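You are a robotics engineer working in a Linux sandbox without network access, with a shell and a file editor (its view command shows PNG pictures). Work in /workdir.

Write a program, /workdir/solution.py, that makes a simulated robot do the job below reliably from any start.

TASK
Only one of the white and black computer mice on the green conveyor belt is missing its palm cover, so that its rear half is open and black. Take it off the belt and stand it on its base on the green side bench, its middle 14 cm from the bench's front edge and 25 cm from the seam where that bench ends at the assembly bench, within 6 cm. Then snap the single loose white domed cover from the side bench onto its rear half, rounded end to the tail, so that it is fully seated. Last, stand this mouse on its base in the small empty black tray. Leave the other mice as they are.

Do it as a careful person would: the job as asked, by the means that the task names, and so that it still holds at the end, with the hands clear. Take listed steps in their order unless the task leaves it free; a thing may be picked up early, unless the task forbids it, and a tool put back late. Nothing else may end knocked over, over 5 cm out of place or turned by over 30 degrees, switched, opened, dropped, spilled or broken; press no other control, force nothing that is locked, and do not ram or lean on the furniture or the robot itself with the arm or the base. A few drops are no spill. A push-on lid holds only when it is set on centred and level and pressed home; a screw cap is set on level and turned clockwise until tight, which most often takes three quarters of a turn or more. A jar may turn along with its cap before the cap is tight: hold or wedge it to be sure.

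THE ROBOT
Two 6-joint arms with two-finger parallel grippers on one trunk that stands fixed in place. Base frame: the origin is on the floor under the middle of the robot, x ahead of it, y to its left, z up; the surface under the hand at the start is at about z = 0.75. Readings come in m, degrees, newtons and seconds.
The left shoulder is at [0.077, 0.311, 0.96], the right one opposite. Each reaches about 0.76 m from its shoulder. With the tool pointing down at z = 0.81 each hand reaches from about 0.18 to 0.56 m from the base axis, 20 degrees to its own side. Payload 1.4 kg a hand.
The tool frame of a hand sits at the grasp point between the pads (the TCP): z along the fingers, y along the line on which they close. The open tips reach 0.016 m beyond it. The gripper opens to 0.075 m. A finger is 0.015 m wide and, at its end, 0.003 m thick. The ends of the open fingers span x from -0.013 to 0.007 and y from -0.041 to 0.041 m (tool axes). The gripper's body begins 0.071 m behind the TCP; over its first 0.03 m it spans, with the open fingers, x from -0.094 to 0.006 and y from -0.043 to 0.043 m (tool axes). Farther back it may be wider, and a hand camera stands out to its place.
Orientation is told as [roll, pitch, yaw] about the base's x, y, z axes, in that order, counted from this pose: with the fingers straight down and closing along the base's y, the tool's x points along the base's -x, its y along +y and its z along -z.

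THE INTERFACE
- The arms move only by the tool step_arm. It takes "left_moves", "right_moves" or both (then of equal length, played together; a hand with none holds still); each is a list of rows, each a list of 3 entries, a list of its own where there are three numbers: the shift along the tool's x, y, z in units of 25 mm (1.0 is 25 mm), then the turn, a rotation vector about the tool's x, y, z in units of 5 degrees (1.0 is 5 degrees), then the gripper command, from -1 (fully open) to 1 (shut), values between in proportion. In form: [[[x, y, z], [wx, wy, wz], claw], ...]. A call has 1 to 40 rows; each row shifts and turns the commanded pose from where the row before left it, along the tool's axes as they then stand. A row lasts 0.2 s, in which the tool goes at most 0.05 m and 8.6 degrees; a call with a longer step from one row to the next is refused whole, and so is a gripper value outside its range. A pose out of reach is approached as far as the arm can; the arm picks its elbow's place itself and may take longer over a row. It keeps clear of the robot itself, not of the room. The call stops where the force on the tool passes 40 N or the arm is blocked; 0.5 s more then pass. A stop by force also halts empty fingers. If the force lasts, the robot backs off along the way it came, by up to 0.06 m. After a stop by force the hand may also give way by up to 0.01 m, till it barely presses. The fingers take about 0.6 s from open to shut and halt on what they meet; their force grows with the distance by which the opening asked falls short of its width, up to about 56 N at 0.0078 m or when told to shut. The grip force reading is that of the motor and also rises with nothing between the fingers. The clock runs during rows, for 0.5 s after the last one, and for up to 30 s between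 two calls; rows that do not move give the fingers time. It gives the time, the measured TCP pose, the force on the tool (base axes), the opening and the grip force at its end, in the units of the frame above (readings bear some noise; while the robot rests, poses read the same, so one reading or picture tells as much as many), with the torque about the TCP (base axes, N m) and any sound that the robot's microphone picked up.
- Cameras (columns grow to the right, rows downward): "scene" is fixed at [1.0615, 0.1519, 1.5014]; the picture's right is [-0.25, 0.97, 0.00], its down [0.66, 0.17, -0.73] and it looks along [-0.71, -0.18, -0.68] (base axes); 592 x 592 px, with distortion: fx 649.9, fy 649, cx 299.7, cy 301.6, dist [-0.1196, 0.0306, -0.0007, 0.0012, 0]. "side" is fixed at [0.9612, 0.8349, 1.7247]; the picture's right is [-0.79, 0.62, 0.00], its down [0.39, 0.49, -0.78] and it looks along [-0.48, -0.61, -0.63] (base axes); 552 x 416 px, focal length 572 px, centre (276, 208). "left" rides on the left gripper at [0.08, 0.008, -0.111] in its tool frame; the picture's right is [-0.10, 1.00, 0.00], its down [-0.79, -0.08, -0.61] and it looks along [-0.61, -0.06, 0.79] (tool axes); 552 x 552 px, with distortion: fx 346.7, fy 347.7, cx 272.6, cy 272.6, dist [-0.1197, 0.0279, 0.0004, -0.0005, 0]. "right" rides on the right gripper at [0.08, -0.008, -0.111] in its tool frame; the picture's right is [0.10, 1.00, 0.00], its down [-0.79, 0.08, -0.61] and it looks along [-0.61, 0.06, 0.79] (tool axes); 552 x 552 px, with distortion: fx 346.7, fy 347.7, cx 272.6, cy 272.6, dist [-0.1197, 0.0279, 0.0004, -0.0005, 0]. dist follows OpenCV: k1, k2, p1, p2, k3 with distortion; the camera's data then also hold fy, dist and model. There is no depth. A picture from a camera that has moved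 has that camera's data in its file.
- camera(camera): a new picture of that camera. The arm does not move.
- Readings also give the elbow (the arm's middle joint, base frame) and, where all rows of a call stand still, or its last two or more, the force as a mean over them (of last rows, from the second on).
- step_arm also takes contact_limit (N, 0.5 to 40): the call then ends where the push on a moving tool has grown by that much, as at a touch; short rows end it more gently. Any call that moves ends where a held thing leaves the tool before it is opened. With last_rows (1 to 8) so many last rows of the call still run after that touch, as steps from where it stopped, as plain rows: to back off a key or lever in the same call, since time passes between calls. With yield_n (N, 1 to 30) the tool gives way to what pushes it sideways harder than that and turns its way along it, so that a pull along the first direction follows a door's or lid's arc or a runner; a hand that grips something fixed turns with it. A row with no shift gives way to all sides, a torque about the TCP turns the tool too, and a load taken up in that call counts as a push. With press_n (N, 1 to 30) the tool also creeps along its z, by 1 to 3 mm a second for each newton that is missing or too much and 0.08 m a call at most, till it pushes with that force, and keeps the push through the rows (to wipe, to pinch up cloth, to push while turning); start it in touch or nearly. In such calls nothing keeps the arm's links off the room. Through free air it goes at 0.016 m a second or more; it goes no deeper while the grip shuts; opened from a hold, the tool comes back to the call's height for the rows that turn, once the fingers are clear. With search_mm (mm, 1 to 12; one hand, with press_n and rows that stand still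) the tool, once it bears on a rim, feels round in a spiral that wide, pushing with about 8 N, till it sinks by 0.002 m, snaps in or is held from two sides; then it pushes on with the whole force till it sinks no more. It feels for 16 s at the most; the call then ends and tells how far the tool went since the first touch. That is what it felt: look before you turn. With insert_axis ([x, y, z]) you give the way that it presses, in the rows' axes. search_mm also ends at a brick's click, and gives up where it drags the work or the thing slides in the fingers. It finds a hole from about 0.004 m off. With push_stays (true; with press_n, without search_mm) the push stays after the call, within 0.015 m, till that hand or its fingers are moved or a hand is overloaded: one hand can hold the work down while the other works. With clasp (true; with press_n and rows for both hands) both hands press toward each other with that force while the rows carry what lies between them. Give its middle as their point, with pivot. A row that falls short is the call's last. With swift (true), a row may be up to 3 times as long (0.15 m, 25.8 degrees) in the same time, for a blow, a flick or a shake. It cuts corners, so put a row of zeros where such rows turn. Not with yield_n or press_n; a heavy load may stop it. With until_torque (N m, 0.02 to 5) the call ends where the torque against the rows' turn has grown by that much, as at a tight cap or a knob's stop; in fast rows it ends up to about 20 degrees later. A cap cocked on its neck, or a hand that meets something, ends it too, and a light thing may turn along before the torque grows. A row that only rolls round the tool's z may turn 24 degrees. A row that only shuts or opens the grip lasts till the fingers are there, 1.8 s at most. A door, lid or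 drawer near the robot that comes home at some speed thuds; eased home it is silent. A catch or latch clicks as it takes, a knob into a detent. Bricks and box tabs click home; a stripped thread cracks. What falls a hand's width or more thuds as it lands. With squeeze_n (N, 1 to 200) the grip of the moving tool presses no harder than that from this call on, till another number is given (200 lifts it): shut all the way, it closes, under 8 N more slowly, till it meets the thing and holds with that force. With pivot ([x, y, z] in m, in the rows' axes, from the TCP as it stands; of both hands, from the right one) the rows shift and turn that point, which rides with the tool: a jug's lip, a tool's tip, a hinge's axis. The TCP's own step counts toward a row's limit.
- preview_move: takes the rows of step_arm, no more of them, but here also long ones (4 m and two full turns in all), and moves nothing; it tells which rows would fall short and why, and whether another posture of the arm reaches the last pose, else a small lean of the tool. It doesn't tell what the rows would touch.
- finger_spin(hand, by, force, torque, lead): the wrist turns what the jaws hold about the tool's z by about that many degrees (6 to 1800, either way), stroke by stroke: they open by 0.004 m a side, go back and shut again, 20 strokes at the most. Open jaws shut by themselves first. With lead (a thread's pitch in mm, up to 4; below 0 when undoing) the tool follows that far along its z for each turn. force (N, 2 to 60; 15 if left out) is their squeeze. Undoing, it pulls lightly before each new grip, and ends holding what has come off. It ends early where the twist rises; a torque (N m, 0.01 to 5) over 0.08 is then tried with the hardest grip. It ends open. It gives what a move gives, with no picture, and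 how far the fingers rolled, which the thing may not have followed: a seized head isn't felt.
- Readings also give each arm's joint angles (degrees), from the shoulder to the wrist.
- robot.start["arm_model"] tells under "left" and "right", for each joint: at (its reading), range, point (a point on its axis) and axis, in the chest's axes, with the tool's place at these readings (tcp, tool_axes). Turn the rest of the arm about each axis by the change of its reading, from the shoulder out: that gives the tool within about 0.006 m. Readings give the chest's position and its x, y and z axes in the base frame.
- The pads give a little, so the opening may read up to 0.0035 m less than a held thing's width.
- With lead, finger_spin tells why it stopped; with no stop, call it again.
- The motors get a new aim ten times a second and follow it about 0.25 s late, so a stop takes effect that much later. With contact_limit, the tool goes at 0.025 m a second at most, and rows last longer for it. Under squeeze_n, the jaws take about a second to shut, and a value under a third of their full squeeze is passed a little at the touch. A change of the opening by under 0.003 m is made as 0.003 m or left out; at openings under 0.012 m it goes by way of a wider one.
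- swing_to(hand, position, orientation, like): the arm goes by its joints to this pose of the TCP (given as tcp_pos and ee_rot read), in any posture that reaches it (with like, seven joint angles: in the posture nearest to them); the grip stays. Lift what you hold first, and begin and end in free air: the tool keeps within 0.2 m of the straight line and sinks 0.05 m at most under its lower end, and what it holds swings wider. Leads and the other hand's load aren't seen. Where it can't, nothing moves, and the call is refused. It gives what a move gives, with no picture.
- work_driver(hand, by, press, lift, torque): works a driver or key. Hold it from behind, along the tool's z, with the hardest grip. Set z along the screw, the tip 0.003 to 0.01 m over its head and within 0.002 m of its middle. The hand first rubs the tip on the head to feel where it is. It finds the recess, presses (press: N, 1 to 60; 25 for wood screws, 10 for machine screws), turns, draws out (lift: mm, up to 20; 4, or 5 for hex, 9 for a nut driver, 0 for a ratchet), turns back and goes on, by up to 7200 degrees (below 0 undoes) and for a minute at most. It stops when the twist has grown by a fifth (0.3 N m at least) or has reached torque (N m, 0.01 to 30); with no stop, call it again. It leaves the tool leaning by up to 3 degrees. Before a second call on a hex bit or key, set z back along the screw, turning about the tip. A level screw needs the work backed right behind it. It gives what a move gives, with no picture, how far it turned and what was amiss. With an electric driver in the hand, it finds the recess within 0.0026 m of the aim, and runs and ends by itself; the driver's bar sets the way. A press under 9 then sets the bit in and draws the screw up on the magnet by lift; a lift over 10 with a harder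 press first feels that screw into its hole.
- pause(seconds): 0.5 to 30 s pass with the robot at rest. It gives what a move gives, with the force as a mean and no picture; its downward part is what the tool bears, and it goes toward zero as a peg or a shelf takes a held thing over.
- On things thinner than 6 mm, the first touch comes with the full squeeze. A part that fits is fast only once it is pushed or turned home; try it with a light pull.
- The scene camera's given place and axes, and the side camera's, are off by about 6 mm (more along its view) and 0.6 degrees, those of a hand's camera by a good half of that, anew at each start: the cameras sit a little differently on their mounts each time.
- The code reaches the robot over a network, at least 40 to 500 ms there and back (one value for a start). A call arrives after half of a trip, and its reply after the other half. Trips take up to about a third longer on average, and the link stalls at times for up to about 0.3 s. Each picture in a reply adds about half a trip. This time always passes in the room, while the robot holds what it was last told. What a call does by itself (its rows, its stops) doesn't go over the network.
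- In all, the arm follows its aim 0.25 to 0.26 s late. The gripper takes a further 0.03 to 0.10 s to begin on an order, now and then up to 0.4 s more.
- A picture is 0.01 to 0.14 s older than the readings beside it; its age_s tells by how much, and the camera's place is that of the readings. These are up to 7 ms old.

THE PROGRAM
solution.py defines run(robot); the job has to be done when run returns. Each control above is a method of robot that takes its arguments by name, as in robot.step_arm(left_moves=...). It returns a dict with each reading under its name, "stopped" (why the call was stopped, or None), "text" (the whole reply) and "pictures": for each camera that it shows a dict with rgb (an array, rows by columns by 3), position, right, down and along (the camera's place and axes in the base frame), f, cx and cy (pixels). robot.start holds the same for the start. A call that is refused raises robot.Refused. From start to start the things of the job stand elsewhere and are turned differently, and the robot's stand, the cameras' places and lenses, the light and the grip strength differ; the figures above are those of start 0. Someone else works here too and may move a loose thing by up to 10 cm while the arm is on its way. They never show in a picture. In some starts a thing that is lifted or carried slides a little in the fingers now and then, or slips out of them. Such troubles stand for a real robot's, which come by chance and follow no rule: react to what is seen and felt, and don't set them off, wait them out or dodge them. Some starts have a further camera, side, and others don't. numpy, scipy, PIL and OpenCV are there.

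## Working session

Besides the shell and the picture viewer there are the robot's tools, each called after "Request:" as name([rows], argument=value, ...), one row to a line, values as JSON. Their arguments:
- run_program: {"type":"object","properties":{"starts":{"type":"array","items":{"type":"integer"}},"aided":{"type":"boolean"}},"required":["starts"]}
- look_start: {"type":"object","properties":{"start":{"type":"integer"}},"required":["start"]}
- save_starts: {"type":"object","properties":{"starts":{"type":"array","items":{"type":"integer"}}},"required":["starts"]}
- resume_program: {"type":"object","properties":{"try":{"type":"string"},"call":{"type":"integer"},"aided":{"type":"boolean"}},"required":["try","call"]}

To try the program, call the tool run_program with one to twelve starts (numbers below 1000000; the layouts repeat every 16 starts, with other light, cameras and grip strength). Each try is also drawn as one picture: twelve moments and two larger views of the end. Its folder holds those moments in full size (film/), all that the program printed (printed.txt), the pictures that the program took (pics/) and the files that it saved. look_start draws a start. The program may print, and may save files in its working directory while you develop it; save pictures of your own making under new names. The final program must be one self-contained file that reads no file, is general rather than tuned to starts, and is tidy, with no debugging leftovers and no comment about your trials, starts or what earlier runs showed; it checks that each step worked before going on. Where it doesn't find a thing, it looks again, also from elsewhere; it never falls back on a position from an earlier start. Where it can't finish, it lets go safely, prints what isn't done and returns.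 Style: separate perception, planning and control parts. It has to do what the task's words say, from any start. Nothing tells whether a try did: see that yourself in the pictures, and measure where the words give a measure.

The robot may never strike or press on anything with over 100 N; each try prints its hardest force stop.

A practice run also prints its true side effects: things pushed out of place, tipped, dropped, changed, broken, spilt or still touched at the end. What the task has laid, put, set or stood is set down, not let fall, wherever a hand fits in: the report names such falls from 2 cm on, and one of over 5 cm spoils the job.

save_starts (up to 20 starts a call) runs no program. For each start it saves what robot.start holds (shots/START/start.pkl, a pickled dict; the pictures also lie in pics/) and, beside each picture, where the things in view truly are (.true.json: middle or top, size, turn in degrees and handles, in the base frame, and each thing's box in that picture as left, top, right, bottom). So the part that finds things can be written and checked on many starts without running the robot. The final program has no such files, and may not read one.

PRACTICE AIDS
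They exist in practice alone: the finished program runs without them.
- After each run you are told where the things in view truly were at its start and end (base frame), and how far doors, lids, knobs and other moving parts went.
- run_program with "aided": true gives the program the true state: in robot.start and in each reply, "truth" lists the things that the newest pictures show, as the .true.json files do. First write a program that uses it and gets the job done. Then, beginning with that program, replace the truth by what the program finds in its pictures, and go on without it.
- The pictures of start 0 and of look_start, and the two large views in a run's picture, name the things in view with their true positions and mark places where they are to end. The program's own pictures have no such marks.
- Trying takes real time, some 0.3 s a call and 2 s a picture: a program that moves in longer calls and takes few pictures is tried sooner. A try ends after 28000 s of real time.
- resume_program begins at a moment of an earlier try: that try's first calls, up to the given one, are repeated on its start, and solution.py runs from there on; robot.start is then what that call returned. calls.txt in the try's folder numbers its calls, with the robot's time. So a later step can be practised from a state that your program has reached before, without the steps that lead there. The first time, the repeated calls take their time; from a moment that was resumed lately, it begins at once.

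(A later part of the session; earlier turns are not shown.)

```bash
cd /workdir && sed -n 400,760p solution.py
```

```text
class Fit:
    """A thing's pose T in the camera's frame, and how well the picture bears it out."""

    def __init__(self, T, support, count):
        self.T, self.support, self.count = T, support, count

    def good(self, support=0.7):
        return self.count >= 25 and self.support >= support


def nudge(d):
    return pose(d[3:] * MM, from_rotvec(d[:3]))


def fit_shape(view, shape, T0, doubt, reaches=(9, 7, 5, 4, 3, 2, 2), spacing=3.0):
    """Moves a shape from T0 until its edges lie on the picture's.

    doubt: how far T0 may be off, about (degrees) and along (mm) the thing's axes.
    """
    d, prior = np.zeros(6), 1 / np.array(doubt, float) ** 2
    miss = strength = np.zeros(0)
    for reach in reaches:
        records = find_edges(view, shape, T0 @ nudge(d), reach, spacing)
        if not records:
            return Fit(T0, 0.0, 0)
        points, normal, found, strength = (np.concatenate([r[key] for r in records])
                                           for key in ("points", "normal", "found", "strength"))

        def misses(step):
            return np.sum((view.pixels(apply(T0 @ nudge(step), points)) - found) * normal, 1)

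        miss = misses(d)
        J = np.stack([(misses(d + 0.01 * e) - miss) / 0.01 for e in np.eye(6)], 1)
        for width in (reach / 2, reach / 3, reach / 4):
            w = strength / (1 + (miss / max(width, 0.5)) ** 2)
            step = -np.linalg.solve(J.T @ (J * w[:, None]) + np.diag(prior), J.T @ (w * miss) + prior * d)
            d, miss = d + step, miss + J @ step
    return Fit(T0 @ nudge(d), float(np.mean((strength > 0.1) & (abs(miss) < 1.0))), len(miss))


# ======================================================================================
# Perception: searching a picture for a thing that rests on the table
# ======================================================================================

def ramp(value, low, high):
    return np.clip((value - low) / (high - low), 0, 1)


def greenness(r, g):
    return ramp((g - r) / (g + r + 15), 0.08, 0.19)


TONES = {"white": 0, "dark": 1, "green": 2, "plain": 3}


def tone_map(view, scale):
    """How far each pixel of the shrunk picture is of each tone; 0.4 where it is hidden."""
    size = tuple(np.round(view.size * scale).astype(int))
    r, g, _ = cv2.split(cv2.GaussianBlur(view.rgb, (0, 0), 0.8))
    green = greenness(r, g)
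    bright = ramp(r, 85, 135)
    tones = np.dstack([(1 - green) * bright, (1 - green) * (1 - bright), green, 1 - green])
    tones[view.hidden > 0] = 0.4
    return cv2.resize(tones, size, interpolation=cv2.INTER_AREA)


def scale_for(view, distance):
    """How much to shrink the picture, so that a pixel covers 2.6 mm at this distance."""
    return min(1.0, distance / view.focal[0] / (2.6 * MM))


def regions_of(view, shape, T, scale):
    """The (tone, mask) regions that a shape at T and the green around it fill, and the pixel of their corner."""
    parts = [(name, apply(T, p.coarse), p.tone) for name, p in shape.items() if p.tone]
    parts.sort(key=lambda part: (part[0] != "base", -np.linalg.norm(part[1].mean(0))))
    hulls = [(view.pixels(Q) + 0.5) * scale - 0.5 for _, Q, _ in parts]
    every = np.concatenate(hulls)
    corner = np.floor(every.min(0)).astype(int) - 5
    width, height = np.ceil(every.max(0)).astype(int) + 6 - corner
    if max(width, height) > 250:
        return [], corner
    label = np.zeros((height, width), np.uint8)
    for k, hull in enumerate(hulls):
        cv2.fillConvexPoly(label, cv2.convexHull(np.round((hull - corner) * 8).astype(np.int32)), k + 1, 8, 3)
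    regions = [("green", (cv2.dilate(label, np.ones((7, 7))) > 0) & (label == 0)),
               ("dark", np.isin(label, [k + 1 for k, part in enumerate(parts) if part[2] == "dark"]))]
    regions += [(part[2], label == k + 1) for k, part in enumerate(parts) if part[2] != "dark"]
    return [(TONES[tone], mask) for tone, mask in regions if mask.any()], corner


def resemblance(view, shape, T):
    """From 0 to 1, how well the tones in sight match a shape whose pose in the camera's frame is T."""
    scale = scale_for(view, np.linalg.norm(T[:3, 3]))
    tones = tone_map(view, scale)
    regions, corner = regions_of(view, shape, T, scale)
    scores = []
    for tone, mask in regions:
        uv = np.argwhere(mask)[:, ::-1] + corner
        uv = uv[view.shows((uv + 0.5) / scale - 0.5)]
        if len(uv) > 5:
            scores.append(tones[uv[:, 1], uv[:, 0], tone].mean())
    return float(np.mean(scores)) if len(scores) > 1 else 0.0


def correlate(window, regions):
    """The mean match of the regions at each shift within a window of the tone map."""
    weights = np.zeros((*regions[0][1].shape, len(TONES)), np.float32)
    for tone, mask in regions:
        weights[mask, tone] = 1 / (mask.sum() * len(regions))
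    used = sorted({tone for tone, _ in regions})
    size = [fft.next_fast_len(n, True) for n in window.shape[:2]]
    spectrum = fft.rfft2(window[..., used], size, (0, 1)) * fft.rfft2(weights[..., used], size, (0, 1)).conj()
    rows, columns, _ = np.subtract(window.shape, weights.shape) + 1
    return fft.irfft2(spectrum.sum(2), size)[:rows, :columns]


def search(view, shape, guess, radius, yaws):
    """Rough poses, on the plane of the guess and within a radius of it, that resemble the shape; best first."""
    to_camera = inv(view.T) @ guess
    camera = inv(to_camera)
    distance = np.linalg.norm(camera[:3, 3])
    scale, pad = scale_for(view, distance), 260
    tones = cv2.copyMakeBorder(tone_map(view, scale), pad, pad, pad, pad, cv2.BORDER_CONSTANT, value=(0.4,) * 4)
    needed = TONES["white" if any(p.tone == "white" for p in shape.values()) else "plain"]
    cell = float(np.clip(0.15 * distance, 0.05, 0.12))
    steps = cell * np.arange(-np.round(radius / cell), np.round(radius / cell) + 1)
    hits = []
    for spot in ((x, y, 0) for x in steps for y in steps if np.hypot(x, y) < radius + cell):
        Q = apply(to_camera, spot)
        uv = view.pixels(Q)
        if Q[2] < 0.06 or (uv < -20).any() or (uv > view.size + 20).any():
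            continue
        per_metre = view.focal[0] * scale / Q[2]
        slide, near = min(int(0.7 * cell * per_metre) + 1, 60), min(int((0.7 * cell + 0.04) * per_metre), 200)
        u, v = np.round(uv * scale).astype(int) + pad
        if (tones[v - near:v + near, u - near:u + near, needed] > 0.6).sum() < 15:
            continue
        for yaw in yaws:
            regions, corner = regions_of(view, shape, to_camera @ flat_pose(*spot, yaw), scale)
            if not regions:
                continue
            (u, v), (rows, columns) = corner + pad - slide, np.add(regions[0][1].shape, 2 * slide)
            window = tones[max(v, 0):v + rows, max(u, 0):u + columns]
            if window.shape[:2] != (rows, columns):
                continue
            _, score, _, at = cv2.minMaxLoc(correlate(window, regions))
            ray = camera[:3, :3] @ view.rays(uv + (np.array(at) - slide) / scale)[0]
            if score > 0.52 and ray[2] < -0.05:
                place = camera[:3, 3] - ray * camera[2, 3] / ray[2]
                if np.linalg.norm(place) < radius:
                    hits.append((score, guess @ flat_pose(*place, yaw)))
    best = []
    for _, T in sorted(hits, key=lambda hit: -hit[0]):
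        if all(np.linalg.norm(T[:3, 3] - other[:3, 3]) > 0.035 for other in best):
            best.append(T)
    return best


UPRIGHT = [(0, 0, 0)]
LEANING = [(pitch, roll, 0) for pitch in (-12, 0, 12) for roll in (-32, -16, 0, 16, 32)]


def find_all(view, kind, guess, radius, spread=180, leans=UPRIGHT):
    """The poses (base frame) of the things of a kind within a radius and a turn of the guess; clearest first.

    In a wide search a mouse must clearly be of this kind; at its known place it must not clearly be of the other.
    """
    shape, to_camera = SHAPES[kind], inv(view.T)
    spread = min(spread, 90) if kind == "tray" else spread
    far = view.T[2, 3] > TABLE_HEIGHT + 0.55
    settings = ((0.2, 0.2, 15, 10, 10, 1.2), (5, 4, 3, 2, 2), 1.5) if far else ((4, 4, 8, 10, 10, 8),)
    support, margin = (0.75, 0.06) if radius > 0.05 else (0.62, -0.06)
    found = []
    for T in search(view, shape, guess, radius, np.arange(-spread, spread + 1, 15))[:8]:
        fits = [fit_shape(view, shape, start, *settings) for start in leaned(to_camera @ T, leans)]
        fit = max(fits, key=lambda fit: fit.support)
        own = resemblance(view, shape, fit.T) if fit.good(support) else 0.0
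        if own > 0.6 and (kind not in LOOKALIKE or resemblance(view, LOOKALIKE[kind], fit.T) < own - margin):
            found.append((own + fit.support, view.T @ fit.T))
    best = []
    for _, T in sorted(found, key=lambda entry: -entry[0]):
        if all(gap_between(T, other)[0] > 0.04 for other in best):
            best.append(T)
    return best


def track(view, kind, guess, held=False):
    """The pose (base frame) of a thing that is within some millimetres of the guess, or None.

    A held thing is taken to lie in the fingers as before, unless the picture clearly says otherwise.
    """
    shape, T = SHAPES[kind], inv(view.T) @ guess
    near = fit_shape(view, shape, T, (2, 2, 3, 4, 4, 4), (6, 4, 3, 2, 2))
    wide = fit_shape(view, shape, T, (3, 3, 6, 8, 8, 8), (20, 15, 11, 8, 6, 4, 3, 2, 2))
    fit = wide if wide.support > near.support + 0.03 else near
    if held:
        still = fit_shape(view, shape, T, (0.15, 0.15, 0.5, 0.2, 0.2, 0.2), (3, 2, 2))
        if still.good(max(0.35, fit.support - 0.15)):
            return view.T @ still.T
    return view.T @ fit.T if fit.good(0.55) else None


def shows_cover(view, cover, mouse):
    """Whether the picture is white where a cover should be, going by the front shell of the mouse beside it."""
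    dome, shell = (view.channels["white"][view.silhouette(apply(inv(view.T) @ T, part.points), 0) > 0]
                   for part, T in ((COVER["cover"], cover), (MOUSE_BODY["shell"], mouse)))
    return len(dome) > 0 and len(shell) > 0 and np.percentile(dome, 65) > 0.45 * np.percentile(shell, 75)


def find_cover_by(view, mouse):
    """The pose (base frame) of a cover that lies on or leans against the rear of a mouse, or None."""
    to_camera = inv(view.T)
    view.silhouette(apply(to_camera @ mouse, MOUSE_BODY["shell"].points), 3, view.hidden)
    places = search(view, COVER, mouse @ pose((0, 0.04, 0.006)), 0.09, np.arange(-180, 180, 20))[:3]
    leans = [(pitch, roll, yaw) for pitch in (-15, 8) for roll in (-28, 0, 28) for yaw in range(0, 360, 30)]
    guesses = [guess for T in places for guess in leaned(T, leans)]
    guesses += [mouse @ SEAT @ flat_pose(0, y * MM, -0.3 * y * MM, yaw) for y in (0, 12, 24) for yaw in (-15, 0, 15)]
    fits = [fit_shape(view, COVER, to_camera @ T, (12, 12, 15, 10, 10, 8)) for T in guesses]
    fits = [fit for fit in fits if fit.good(0.85) and shows_cover(view, view.T @ fit.T, mouse)]
    return view.T @ max(fits, key=lambda fit: fit.support + resemblance(view, COVER, fit.T)).T if fits else None


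def mask_out(view, kind, T):
    """Marks what a thing at T (base frame) covers in the picture as hidden."""
    for part in SHAPES[kind].values():
        view.silhouette(apply(inv(view.T) @ T, part.points), 3, view.hidden)


# ======================================================================================
# Perception: the side bench's front edge and its seam
# ======================================================================================

def plan_view(view, frame, xs, ys):
    """Brightness and greenness of the table on a grid in a frame that lies on it, and where that is in sight."""
    Q = apply(inv(view.T) @ frame, np.stack(np.broadcast_arrays(xs[:, None], ys[None, :], 0.0), -1))
    uv = view.pixels(Q)
    r, g, _ = cv2.split(sample(view.rgb, uv))
    return g, greenness(r, g), view.shows(uv) & (Q[..., 2] > 0.05)


def find_front_edge(view):
    """A frame on the edge where the green top begins, x pointing across the bench; None if it is not in sight."""
    xs, ys = np.arange(0.05, 0.45, 2 * MM), np.arange(-0.35, 0.35, 5 * MM)
    best = (0.2 / (5 * MM), None)
    for yaw in np.arange(-15, 15.1, 0.5):
        frame = flat_pose(0, 0, TABLE_HEIGHT, yaw)
        _, green, seen = plan_view(view, frame, xs, ys)
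        rise = ((green[6:] - green[:-6]) * (seen[6:] & seen[:-6])).sum(1)
        rise = np.convolve(rise, [0.2] * 5, "same")
        if rise.max() > best[0]:
            best = (rise.max(), frame @ pose((xs[3 + rise.argmax()], 0, 0)))
    return best[1]


def find_seam(view, edge):
    """A point of the thin dark line that crosses the green top from its front edge, or None."""
    xs, ys = np.arange(-0.11, 0.11, 2 * MM), np.arange(-0.4, 0.2, 0.5 * MM)
    lines = []
    for yaw in np.arange(-7, 7.1, 0.35):
        frame = edge @ flat_pose(0.14, 0, 0, yaw)
        bright, green, seen = plan_view(view, frame, xs, ys)
        bright = np.log(cv2.blur(bright, (3, 5)) + 5)
        plain = cv2.erode((seen & (cv2.blur(green, (11, 3)) > 0.6)).astype(np.uint8), np.ones((1, 25)))[:, 8:-8]
        dip = np.minimum(bright[:, :-16], bright[:, 16:]) - bright[:, 8:-8]
        depth = (np.clip(dip, -0.1, 0.1) * plain).sum(0) / np.maximum(plain.sum(0), 0.6 * len(xs))
        lines += [(depth[k], apply(frame, (0, ys[8 + k], 0))) for k in np.argsort(depth)[-30:]]
    depth, point = max(lines, key=lambda line: line[0])
    rival = max([d for d, p in lines if np.linalg.norm(p - point) > 0.02], default=0.0)
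    return point if depth > max(0.03, 3 * rival) else None


def find_bench(views):
    """The side bench's frame: at the corner of its front edge and its seam, x across it and y along it; or None."""
    edges = [edge for edge in map(find_front_edge, views) if edge is not None]
    if not edges:
        return None
    edge = flat_pose(*np.median([e[:3, 3] for e in edges], 0), np.median([yaw_of(e) for e in edges]))
    seams = [apply(inv(edge), point)[1] for point in (find_seam(view, edge) for view in views) if point is not None]
    return edge @ pose((0, np.median(seams), 0)) if seams else None


# ======================================================================================
# Planning: the arms' kinematics. Joints: swing, shoulder, elbow, wrist pitch, roll, spin
# ======================================================================================

SIDES = ("left", "right")
ARM_FOOT = {"left": np.array([0.06, 0.3]), "right": np.array([0.06, -0.3])}
SHOULDER_OUT, SHOULDER_HEIGHT = 0.02, 0.96
UPPER_ARM, FOREARM, WRIST_LINK = 0.264, 0.2522, 0.074
ELBOW_STRAIGHT = 13.76
LONGEST_STRETCH, STEADY_STRETCH = 0.5149, 0.5115    # from shoulder to wrist; a straighter arm can't be steered finely
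WRIST_TO_TCP = np.array([0.044, 0.0, 0.1663])
DOWN = np.diag([-1.0, 1.0, -1.0])
JOINT_LOW = np.array([-140, -88, 22, -88, -88, -118])
JOINT_HIGH = np.array([140, 118, 160, 88, 88, 118])
STAND_FRONT, STAND_TOP = 0.155, 0.832       # the robot keeps its hands out of this block
SHOULDER_RADIUS = 0.056                     # and out of this ball
HAND_CORNERS = np.array([[0, 45, 28, 15], [0, -45, 28, 15], [0, 58, -40, 17], [0, -58, -40, 17],
                         [-75, 50, -68, 19], [-75, -50, -68, 19], [80, 0, -111, 34]]) * MM     # centre and radius


def solve_arm(side, T):
    """The joint angles for a tool pose or a stack of them, and the stretch that it takes.

    If that is too long, the angles are those of an arm that points the right way and falls short.
    """
    wrist = T[..., :3, 3] - T[..., :3, :3] @ WRIST_TO_TCP
    dx, dy = wrist[..., 0] - ARM_FOOT[side][0], wrist[..., 1] - ARM_FOOT[side][1]
    swing = np.arctan2(dy, dx)
    c, s, R = np.cos(swing)[..., None], np.sin(swing)[..., None], T[..., :3, :3] @ DOWN
    ahead, across = c * R[..., 0, :] + s * R[..., 1, :], c * R[..., 1, :] - s * R[..., 0, :]
    pitch = np.arctan2(ahead[..., 2], R[..., 2, 2])
    roll, spin = -np.arcsin(np.clip(across[..., 2], -1, 1)), np.arctan2(across[..., 0], across[..., 1])
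    out = np.hypot(dx, dy) + WRIST_LINK * np.sin(pitch) - SHOULDER_OUT
    up = wrist[..., 2] + WRIST_LINK * np.cos(pitch) - SHOULDER_HEIGHT
    stretch = np.hypot(out, up)
    span = np.clip(stretch, 0.05, STEADY_STRETCH)
    bend = np.arccos((span ** 2 - UPPER_ARM ** 2 - FOREARM ** 2) / (2 * UPPER_ARM * FOREARM))
    upper = np.arctan2(out, up) - np.arctan2(FOREARM * np.sin(bend), UPPER_ARM + FOREARM * np.cos(bend))
    elbow = bend + np.radians(ELBOW_STRAIGHT)
    return np.degrees(np.stack([swing, upper, elbow, pitch + np.pi - upper - elbow, roll, spin], -1)), stretch


def joints_for(side, T):
    return solve_arm(side, T)[0]


def tool_at(side, q):
    swing, upper, elbow, flex, roll, spin = q
    pitch = upper + elbow + flex - 180
    angles = np.radians([upper, upper + elbow - ELBOW_STRAIGHT, pitch])
    links = np.array([UPPER_ARM, FOREARM, -WRIST_LINK])
    wrist = turn("z", swing) @ [SHOULDER_OUT + links @ np.sin(angles), 0, SHOULDER_HEIGHT + links @ np.cos(angles)]
    R = turn("z", swing) @ turn("YXZ", [pitch, roll, spin]) @ DOWN
    return pose(wrist + [*ARM_FOOT[side], 0] + R @ WRIST_TO_TCP, R)


def joint_room(side, T):
    """What is left at a pose to the nearest limit, below 0 beyond it: degrees of a joint, or millimetres
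    of the arm's stretch or of the hand's way to the robot's body."""
    q, stretch = solve_arm(side, T)
    corners = placed(T, HAND_CORNERS[:, :3])
    off_stand = np.maximum(corners[..., 0] - STAND_FRONT, corners[..., 2] - STAND_TOP)
    off_shoulder = np.linalg.norm(corners - [*ARM_FOOT[side], SHOULDER_HEIGHT], axis=-1) - SHOULDER_RADIUS
    off_body = np.minimum(off_stand, off_shoulder) - HAND_CORNERS[:, 3]
    return np.min([np.minimum(q - JOINT_LOW, JOINT_HIGH - q).min(-1),
                   (LONGEST_STRETCH - stretch) / MM, off_body.min(-1) / MM], 0)


def straight_path(side, A, B, shares):
    """Poses from A to B on a straight line, turning about the vertical the way that the wrist allows."""
    _, _, z, w = Rotation.from_matrix(B[:3, :3] @ A[:3, :3].T).as_quat()
    change = joints_for(side, B) - joints_for(side, A)
    by_joints = change[0] + change[5]
    twist = by_joints + wrap(2 * np.degrees(np.arctan2(z, w)) - by_joints)
    rest = rotvec(A[:3, :3].T @ turn("z", -twist) @ B[:3, :3])
    return [pose(A[:3, 3] + s * (B[:3, 3] - A[:3, 3]), turn("z", s * twist) @ A[:3, :3] @ from_rotvec(s * rest))
            for s in shares]


# ======================================================================================
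```

```bash
cd /workdir && sed -n 760,1170p solution.py
```

```text
# ======================================================================================
# Planning: where to look from, how to hold a thing, and which way to carry it
# ======================================================================================

HOVER = 50 * MM                                 # from this height the hand goes straight down to a thing
CARRY_HEIGHTS = np.array([22, 36, 44, 50]) * MM
RELAY_COST = 30.0                               # of setting a thing down on the way, to take it anew
RETRY_COST = 8.0                                # of a grasp, for each time that it has been tried
THUMB_BUTTONS = [(y, z) for y in range(-26, 5, 3) for z in (19, 23, 27)]


def tool_rotation(heading, tilt):
    """Fingers down, leaning towards the heading; the camera is on the side away from it."""
    return turn("z", heading) @ turn("y", -tilt) @ DOWN


def heading_of(tool):
    return np.degrees(np.arctan2(-tool[0, 1], tool[1, 1]))


def viewpoint(side, mount, place, heading, distance):
    """A tool pose from which the hand's camera sees a place beside the fingers, looking roughly along the heading."""
    options = []
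    for by in range(-180, 180, 15):
        for tilt in (0, 10, 20, 30):
            R = tool_rotation(heading + by, tilt)
            ray = R @ mount[:3, :3] @ unit([0, -0.2, 1])
            T = pose(place - distance * ray - R @ mount[:3, 3], R)
            T[2, 3] = max(T[2, 3], TABLE_HEIGHT + 0.12)
            options.append((abs(by) + 1.5 * tilt + 50 * max(8 - joint_room(side, T), 0), T))
    return min(options, key=lambda option: option[0])[1]


def tips_at(y, z, heading, tilt=0):
    """The tool's pose in the mouse's frame with the fingertips at y and z (mm); heading 90 is towards the tail."""
    return pose((0, y * MM, z * MM), tool_rotation(heading, tilt)) @ pose((0, 0, -16 * MM))


def mouse_grasps(tilts):
    """(cost, tool pose) of the ways to pinch the mouse's base from the sides, behind or before its thumb buttons.

    Before them, only fingers that lean well towards the tail keep their load off the main buttons.
    """
    grasps = []
    for heading in (90, -90):
        for tilt in tilts:
            at_nose = 14.0 if heading > 0 and tilt >= 36 else 50.0
            for places, cost in ((range(20, 37), 0.0), (range(-34, -47, -1), at_nose)):
                for y in places:
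                    tool = tips_at(y, 4 + 6 * np.sin(np.radians(tilt)), heading, tilt)
                    finger = apply(tool, np.r_[np.reshape(FINGER_TIP, (-1, 3)), FINGER_ROOT] * MM)[:, 1:] / MM
                    rim = cv2.convexHull(finger.astype(np.float32))
                    if max(cv2.pointPolygonTest(rim, point, True) for point in THUMB_BUTTONS) < -4:
                        grasps.append((cost + 0.006 * tilt ** 2 + (heading < 0), tool))
                        break
    return grasps


def held_by_nose(mouse_in_tool):
    return apply(inv(mouse_in_tool), (0, 0, 16 * MM))[1] < -20 * MM


def cover_grasps():
    return [(0.4 * abs(tilt) + 20 * (heading < 0), inv(SEAT) @ tips_at(24, 18, heading, tilt))
            for heading in (90, -90) for tilt in (0, -8, 10, 20, 30)]


def hand_balls():
    """Centres (tool frame) and radii of balls that fill the lower part of the open hand and its camera."""
    edge = [[4, 2, 13, 4], [-3, 2, 13, 4], [3, 3, 0, 4], [-14, 2, 0, 4], [3, 4, -12, 5], [-25, 2, -12, 5],
            [0, 8, -30, 8], [-40, 4, -30, 8], [0, 18, -60, 12], [-75, 12, -68, 14], [-88, -37, -76, 12]]
    one = np.array(edge, float) + [0, 37.5, 0, 0]
    balls = np.r_[one, one * [1, -1, 1, 1], [[80, 0, -111, 26]]] * MM
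    return balls[:, :3], balls[:, 3]


GRASPS = {"open mouse": mouse_grasps((0, 8, 16, 24, 28, 32, 36, 40, 44, 47)),
          "mouse": mouse_grasps((0, 8, 16, 24, 30)),
          "cover": cover_grasps()}
HAND_POINTS, HAND_RADII = hand_balls()


def clearance(points, radii, obstacles):
    """The least distance between each set of balls and the obstacles."""
    least = np.ones(points.shape[:-2])
    for thing in obstacles:
        half_x, half_y, corner, wall, ridge = (np.array(entry) * MM for entry in BLOCKS[thing.kind])
        local = apply(inv(level(thing.T)), points)
        d = abs(local[..., :2]) - [half_x - corner, half_y - corner]
        beside = np.linalg.norm(np.maximum(d, 0), axis=-1) + np.minimum(d.max(-1), 0) - corner
        beside, above = np.maximum(beside, -beside - wall), local[..., 2] - np.interp(local[..., 1], *ridge)
        distance = np.where((beside > 0) & (above > 0), np.hypot(beside, above), np.maximum(beside, above))
        least = np.minimum(least, (distance - radii).min(-1))
    return least


def footprint(kind):
    half_x, half_y, corner = BLOCKS[kind][:3]
    flanks = [[x, y, 0] for x in (-half_x, half_x) for y in np.linspace(corner - half_y, half_y - corner, 5)]
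    return np.r_[rounded_rectangle(half_x, half_y, corner, 0), flanks] * MM


def hold_costs(side, kind, frame, poses, obstacles):
    """For each pose of a thing in a frame and each grasp, what it costs to take it or set it down there.

    The frame is one that the arm has seen, with the arm's own errors in it. That decides what is in reach,
    while the room around the hand is that of the level table. What can't be done costs infinitely much.
    """
    costs, grasps = map(np.array, zip(*GRASPS[kind]))
    tools = np.asarray(poses)[:, None] @ grasps
    room = np.minimum(joint_room(side, frame @ tools), joint_room(side, pose(HOVER * UP) @ frame @ tools) + 5)
    hand = placed((frame if propped(frame) else level(frame)) @ tools, HAND_POINTS)
    free = clearance(hand, HAND_RADII, obstacles) / MM
    total = costs / 2 + 0.03 * np.maximum(25 - room, 0) ** 2 + 0.4 * np.maximum(15 - free, 0)
    return np.where((room > 3) & (free > 0), total, np.inf)


def link_costs(kind, starts, ends, obstacles):
    """The least cost of taking a thing from each start to each end, with either arm; both are (frame, poses)."""
    return np.min([hold_costs(side, kind, *starts, obstacles)[:, None] + hold_costs(side, kind, *ends, obstacles)
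                   for side in SIDES], (0, 3))


def free_spots(kind, bench, obstacles):
    """Poses, in the side bench's frame, at which a thing can be set down on it."""
    spots = np.array([flat_pose(x, y, 0, yaw) for x in (0.10, 0.14, 0.18) for y in np.arange(0.06, 0.31, 0.04)
                      for yaw in range(0, 360, 15)])
    return spots[clearance(placed(bench @ spots, footprint(kind)), 0, obstacles) > 0.03]


def carried_over(start, end, height):
    """The pose of a thing that rested at the start, turned like the end and held over it at a height (z)."""
    return pose((*end[:2, 3], height), turn("z", yaw_of(end) - yaw_of(start)) @ start[:3, :3])


def carry_height(side, thing, end, grasp, obstacles):
    """The lowest height over the table at which the straight way to the end is free and within reach, or None."""
    points = np.r_[HAND_POINTS, apply(inv(grasp), footprint(thing.kind))]
    radii = np.r_[HAND_RADII, np.zeros(len(points) - len(HAND_RADII))]

    def way(start, height):
        A, B = (carried_over(start, place, TABLE_HEIGHT + height) @ grasp for place in (start, end))
        return np.array(straight_path(side, A, B, np.linspace(0, 1, 30)))

    for height in CARRY_HEIGHTS:
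        if joint_room(side, way(thing.T, height)).min() < 0:
            return None
        free = clearance(placed(way(level(thing.T), height), points), radii, obstacles)
        if free.min() > min(13 * MM, free[0] - MM) or (height == CARRY_HEIGHTS[-1] and free.min() > 0):
            return height
    return None


class Carry:
    """One way of moving a thing: arm, tool pose on the thing, where to, how high, and whether that is a relay."""

    def __init__(self, side, grasp, end, height, relay):
        self.side, self.grasp, self.end, self.height, self.relay = side, grasp, end, height, relay


def plan_carry(thing, base, ends, end_costs, bench, obstacles, sides=SIDES):
    """The best next carry that takes a thing to one of the ends, which are given in the frame of the base,
    or to a spot from which it can get there; None if there is none."""
    spots = free_spots(thing.kind, bench, obstacles)
    onward = (link_costs(thing.kind, (bench, spots), (base, ends), obstacles) + end_costs).min(1)
    targets, costs = np.r_[base @ ends, bench @ spots], np.r_[end_costs, RELAY_COST + onward]
    costs += 0.02 * abs(wrap(np.array([yaw_of(T) for T in targets]) - yaw_of(thing.T)))
    options = []
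    for side in sides:
        tries = [sum(carry.side == side and carry.grasp is grasp for carry in thing.tried)
                 for _, grasp in GRASPS[thing.kind]]
        taking = hold_costs(side, thing.kind, thing.T, [np.eye(4)], obstacles) + RETRY_COST * np.array(tries)
        setting = [hold_costs(side, thing.kind, *where, obstacles) for where in ((base, ends), (bench, spots))]
        total = taking + np.concatenate(setting) + costs[:, None]
        options += [(total[i, k], side, i, k) for i, k in np.argwhere(np.isfinite(total))]
    best_cost, best = np.inf, None
    for cost, side, i, k in sorted(options)[:300]:
        if cost >= best_cost:
            break
        grasp = GRASPS[thing.kind][k][1]
        height = carry_height(side, thing, targets[i], grasp, obstacles)
        if height is not None and cost + 0.15 * (height - CARRY_HEIGHTS[0]) / MM < best_cost:
            best_cost = cost + 0.15 * (height - CARRY_HEIGHTS[0]) / MM
            best = Carry(side, grasp, targets[i], height, i >= len(ends))
    return best


def best_end(side, tool, held, ends, costs):
    """Of the ends for a thing that the tool holds at the pose `held`, the index of the best in reach, or None."""
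    tools = ends @ inv(held)
    room = np.minimum(joint_room(side, tools), joint_room(side, pose(CARRY_HEIGHTS[1] * UP) @ tools))
    turns = abs(joints_for(side, tools) - joints_for(side, tool))[:, [0, 5]].sum(1)
    total = np.where(room > 1, costs + 0.03 * np.maximum(20 - room, 0) ** 2 + 0.1 * turns, np.inf)
    return int(total.argmin()) if np.isfinite(total.min()) else None


def hand_for_seat(mouse, cover, preferred):
    """The arm and the grasp with which to reach both a cover that lies on the mouse and its seat, or None."""
    costs = {side: hold_costs(side, "cover", mouse, [SEAT, inv(mouse) @ cover], []).mean(0) + 10 * (side != preferred)
             for side in SIDES}
    side = min(SIDES, key=lambda side: costs[side].min())
    return (side, GRASPS["cover"][costs[side].argmin()][1]) if np.isfinite(costs[side].min()) else None


def nearer_side(T):
    return "left" if T[1, 3] > 0 else "right"


def hand_over_nose(mouse):
    """The arm whose camera best gets to look over a mouse's nose at its rear."""
    return max(SIDES, key=lambda side: joint_room(side, level(mouse) @ tips_at(0, 100, 90)))


def tray_ends():
    """The mouse's possible poses in the tray's frame, and their costs."""
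    turns = np.arange(-45, 46, 7.5)
    ends = [flat_pose(0, 0, TRAY_FLOOR, yaw + half) for half in (0, 180) for yaw in turns]
    return np.array(ends), np.tile(0.002 * turns ** 2, 2)


def bench_ends(goal, cover, tray):
    """The mouse's possible poses in the goal's frame; their costs tell how hard the later steps are from there.

    If the cover lies close by, the mouse may stand a little off the goal, away from it.
    """
    to_cover = apply(inv(goal), cover[:3, 3])[:2]
    shifts = [(0, 0), -25 * MM * unit(to_cover)] if np.linalg.norm(to_cover) < 0.12 else [(0, 0)]
    ends = np.array([flat_pose(*shift, 0, yaw) for shift in shifts for yaw in np.arange(0, 360, 7.5)])
    gaps = clearance(placed(goal @ ends, footprint("mouse")), 0, [Thing("cover", cover)]) / MM
    crowding = np.where(gaps > 8, 4 * np.maximum(35 - gaps, 0), np.inf)
    seating = np.min([hold_costs(side, "cover", goal, ends @ SEAT, []).min(1) for side in SIDES], 0)
    covering = np.minimum(link_costs("cover", (cover, [np.eye(4)]), (goal, ends @ SEAT), [])[0], RELAY_COST + seating)
    in_tray, tray_costs = tray_ends()
    traying = np.minimum((link_costs("mouse", (goal, ends), (tray, in_tray), []) + tray_costs).min(1), RELAY_COST)
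    return ends, crowding + 2 * covering + 0.5 * traying


# ======================================================================================
# Control: one arm with its gripper and camera
# ======================================================================================

JOINT_FRICTION = np.array([0.16, 0.68, 0.3, 0.17, 0.3, 0.24])    # how far each joint trails its aim, in degrees
JOINT_STIFFNESS = np.array([1.4, 1.4, 1.4, 0.7, 0.17, 0.17])     # N m for each degree
MOST_SAG = 2.0                                                   # degrees; so a blocked hand doesn't push ever harder
FREE_HEIGHT = TABLE_HEIGHT + 0.085                               # an empty hand passes over the loose things here
PARKED = {"left": pose((0.28, 0.48, 0.95), tool_rotation(20, 0)),
          "right": pose((0.28, -0.46, 0.95), tool_rotation(-20, 0))}


class Trouble(Exception):
    """A step did not work."""


class NoWay(Trouble):
    """No hand has the reach and the room to carry a thing."""


class Arm:
    """Poses are in the base frame as this arm reports it; its camera measures things in that same frame."""

    def __init__(self, robot, side):
        self.robot, self.side = robot, side
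        self.claw, self.heard_snap, self.slipped = -1.0, False, False
        self.sag = self.empty_sag = np.zeros(6)     # what the joints' aims need on top of the angles wanted
        self.load = self.held = None                # the thing in the fingers, and its pose in the tool frame
        self.way_back = None                        # the tool's pose after it had lifted the load, and by how much
        self.read(robot.start)
        self.aim = self.T
        self.camera = Camera(robot, side)
        self.given_mount = inv(self.T) @ self.camera.first_view.T
        self.mount, self.mount_fits = self.given_mount, []

    def read(self, reply):
        self.T = pose(reply[self.side + "_tcp_pos"], turn("xyz", reply[self.side + "_ee_rot"]) @ DOWN)
        self.gap = reply[self.side + "_finger_gap"]
        self.upward_force = reply[self.side + "_wrist_force"][2]
        self.heard_snap |= "snap" in reply["text"]
        self.slipped |= "left the tool" in reply["text"]

    def send(self, aims, **options):
        """Plays a list of commanded poses; tells whether it got to their end or near it."""
        for first in range(0, len(aims), 40):
            rows, last = [], self.aim
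            for aim in aims[first:first + 40]:
                step, last = inv(last) @ aim, aim
                rows.append([(step[:3, 3] / 0.025).tolist(), (rotvec(step) / 5).tolist(), self.claw])
            try:
                reply = self.robot.step_arm(**{self.side + "_moves": rows}, **options)
            except self.robot.Refused as refusal:
                raise Trouble("a move was refused (%s)" % refusal)
            self.read(reply)
            if reply["stopped"] or "out of reach" in reply["text"]:
                self.aim = self.T
                return not reply["stopped"] and gap_between(self.T, aims[-1])[0] < 0.015
            self.aim = last
        return True

    def aims_for(self, start, target, speed):
        """Commanded poses that take the tool straight to the target, each joint led by its friction."""
        distance, angle = gap_between(start, target)
        sweep = abs(joints_for(self.side, target) - joints_for(self.side, start))
        count = int(np.ceil(max(distance / (0.2 * speed), max(angle, sweep[0] + sweep[5]) / 5.0))) + 1
        steps = np.minimum(1.0, np.minimum(np.arange(count) + 1, np.arange(count, 0, -1)) / 2)
        q, lead, aims = joints_for(self.side, start), np.zeros(6), []
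        for T in straight_path(self.side, start, target, np.cumsum(steps) / steps.sum()):
            before, q = q, np.clip(joints_for(self.side, T), JOINT_LOW, JOINT_HIGH)
            lead = np.clip(lead + (q - before) / 0.08, -1, 1)
            aims.append(tool_at(self.side, q + self.sag + lead * JOINT_FRICTION))
        return aims + aims[-1:], lead

    def move(self, target, speed=0.12, within=4 * MM):
        """Goes to a pose through free air, or as near as the joints allow, and corrects until it is there."""
        q = np.clip(joints_for(self.side, target), JOINT_LOW, JOINT_HIGH)
        target = tool_at(self.side, q)
        for _ in range(5):
            aims, lead = self.aims_for(self.T, target, speed)
            if not self.send(aims):
                raise Trouble("the %s arm was stopped" % self.side)
            short = np.clip((q - joints_for(self.side, self.T)) * abs(lead), -0.8, 0.8)
            self.sag = np.clip(self.sag + 0.3 * short, -MOST_SAG, MOST_SAG)
            if close(self.T, target, within, 0.4 + 300 * within):
                return

    def rise(self, height):
        if self.T[2, 3] < height - 0.01:
            self.move(shifted(self.T, (height - self.T[2, 3]) * UP), 0.08, 0.01)

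    def travel(self, target):
        """Takes the empty hand to a pose, over the things on the table."""
        if np.linalg.norm(target[:2, 3] - self.T[:2, 3]) > 0.02 or gap_between(self.T, target)[1] > 12:
            self.rise(FREE_HEIGHT)
            self.move(shifted(target, max(FREE_HEIGHT - target[2, 3], 0) * UP), 0.18, 0.012)
        self.move(target, 0.1, 0.006)

    def park(self):
        if gap_between(self.T, PARKED[self.side])[0] > 0.03:
            self.rise(FREE_HEIGHT + 0.05)
            self.move(PARKED[self.side], 0.2, 0.02)

    def lower(self, expected):
        """Goes down in small steps until the tool no longer follows, which it should do after the expected way.

        The joints also stick for a step or two in free air; the less the force has grown, the more lag it takes.
        """
        start, lags, forces, depth = self.T, [], [], 0.0
        while depth < expected + 0.035:
            near = depth > expected - 0.016
            depth += (2 if near else 4) * MM
            aims, _ = self.aims_for(start, shifted(start, -depth * UP), 0.02)
            if not self.send(aims[-2:]):
                raise Trouble("the %s arm was stopped" % self.side)
            lags.append(depth - (start[2, 3] - self.T[2, 3]))
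            forces.append(self.upward_force)
            held_back = lags[-1] / MM - max(min(lags[-6:]) / MM, -1.5)
            pushed_back = max(forces[-1] - np.median(forces[:-1]), 0) if near and len(forces) > 2 else 0
            if held_back > max(7.5 - 1.5 * pushed_back, 1.2):
                return
        raise Trouble("the %s hand found nothing to set its load on" % self.side)

    def push(self, tool, point, force):
        """Lets a point (tool frame) bear with a force vector on what it meets when the tool is at this pose."""
        q = joints_for(self.side, tool)
        moved = np.array([apply(tool_at(self.side, q + 0.01 * e), point) for e in np.eye(6)])
        torques = (moved - apply(tool, point)) / np.radians(0.01) @ force
        aim = tool_at(self.side, q + self.sag + torques / JOINT_STIFFNESS)
        self.send(straight_path(self.side, self.aim, aim, [*np.arange(1, 9) / 8, 1, 1]))

    def ease_off(self, by):
        """Takes a push back, and lifts the tool a little."""
        self.send(straight_path(self.side, self.aim, shifted(self.T, by * UP), np.arange(1, 9) / 8))

    def holds(self):
        return self.gap > 0.054 and not self.slipped

    def shut(self, squeeze):
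        self.claw, self.empty_sag, self.slipped = 1.0, self.sag, False
        self.send([self.aim] * 6, squeeze_n=squeeze)

    def open(self):
        self.send([self.T])
        self.claw, self.sag, self.load = -1.0, self.empty_sag, None
        self.send([self.aim] * 6)

    def look(self):
        """A picture of the hand's camera, with the hand itself masked."""
        view = self.camera.view()
        tool = view.T @ inv(self.given_mount)
        if self.claw < 0 and len(self.mount_fits) < 5:
            self.calibrate(view)
        view.T = tool @ self.mount
        tips, roots = fingers(np.reshape(FINGER_TIP, (-1, 3)), self.gap), fingers(FINGER_ROOT, self.gap)
        for body in [np.r_[tip, root[:3]] for tip, root in zip(tips, roots)] + list(roots) + [np.array(PALM)]:
            view.silhouette(apply(inv(self.mount), body * MM), 3, view.hidden)
        return view

    def look_at(self, place, heading, distance=0.27):
        """A picture of the table around a pose, from a distance."""
        self.travel(viewpoint(self.side, self.mount, level(place)[:3, 3], heading, distance))
        return self.look()

    def calibrate(self, view):
        """Finds how the camera really sits from the open fingertips in its picture."""
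        shape = {str(k): Part(tip, "dark", open_end=-1) for k, tip in enumerate(fingers(FINGER_TIP, self.gap))}
        guess = inv(self.given_mount)
        fit = fit_shape(view, shape, guess, (0.3, 0.3, 0.3, 4, 4, 4), (16, 12, 9, 6, 4, 3, 2, 2), 2.0)
        if fit.good(0.75):
            self.mount_fits.append(np.r_[rotvec(inv(guess) @ fit.T), (inv(guess) @ fit.T)[:3, 3] / MM])
            self.mount = inv(guess @ nudge(np.median(self.mount_fits, 0)))


# ======================================================================================
```

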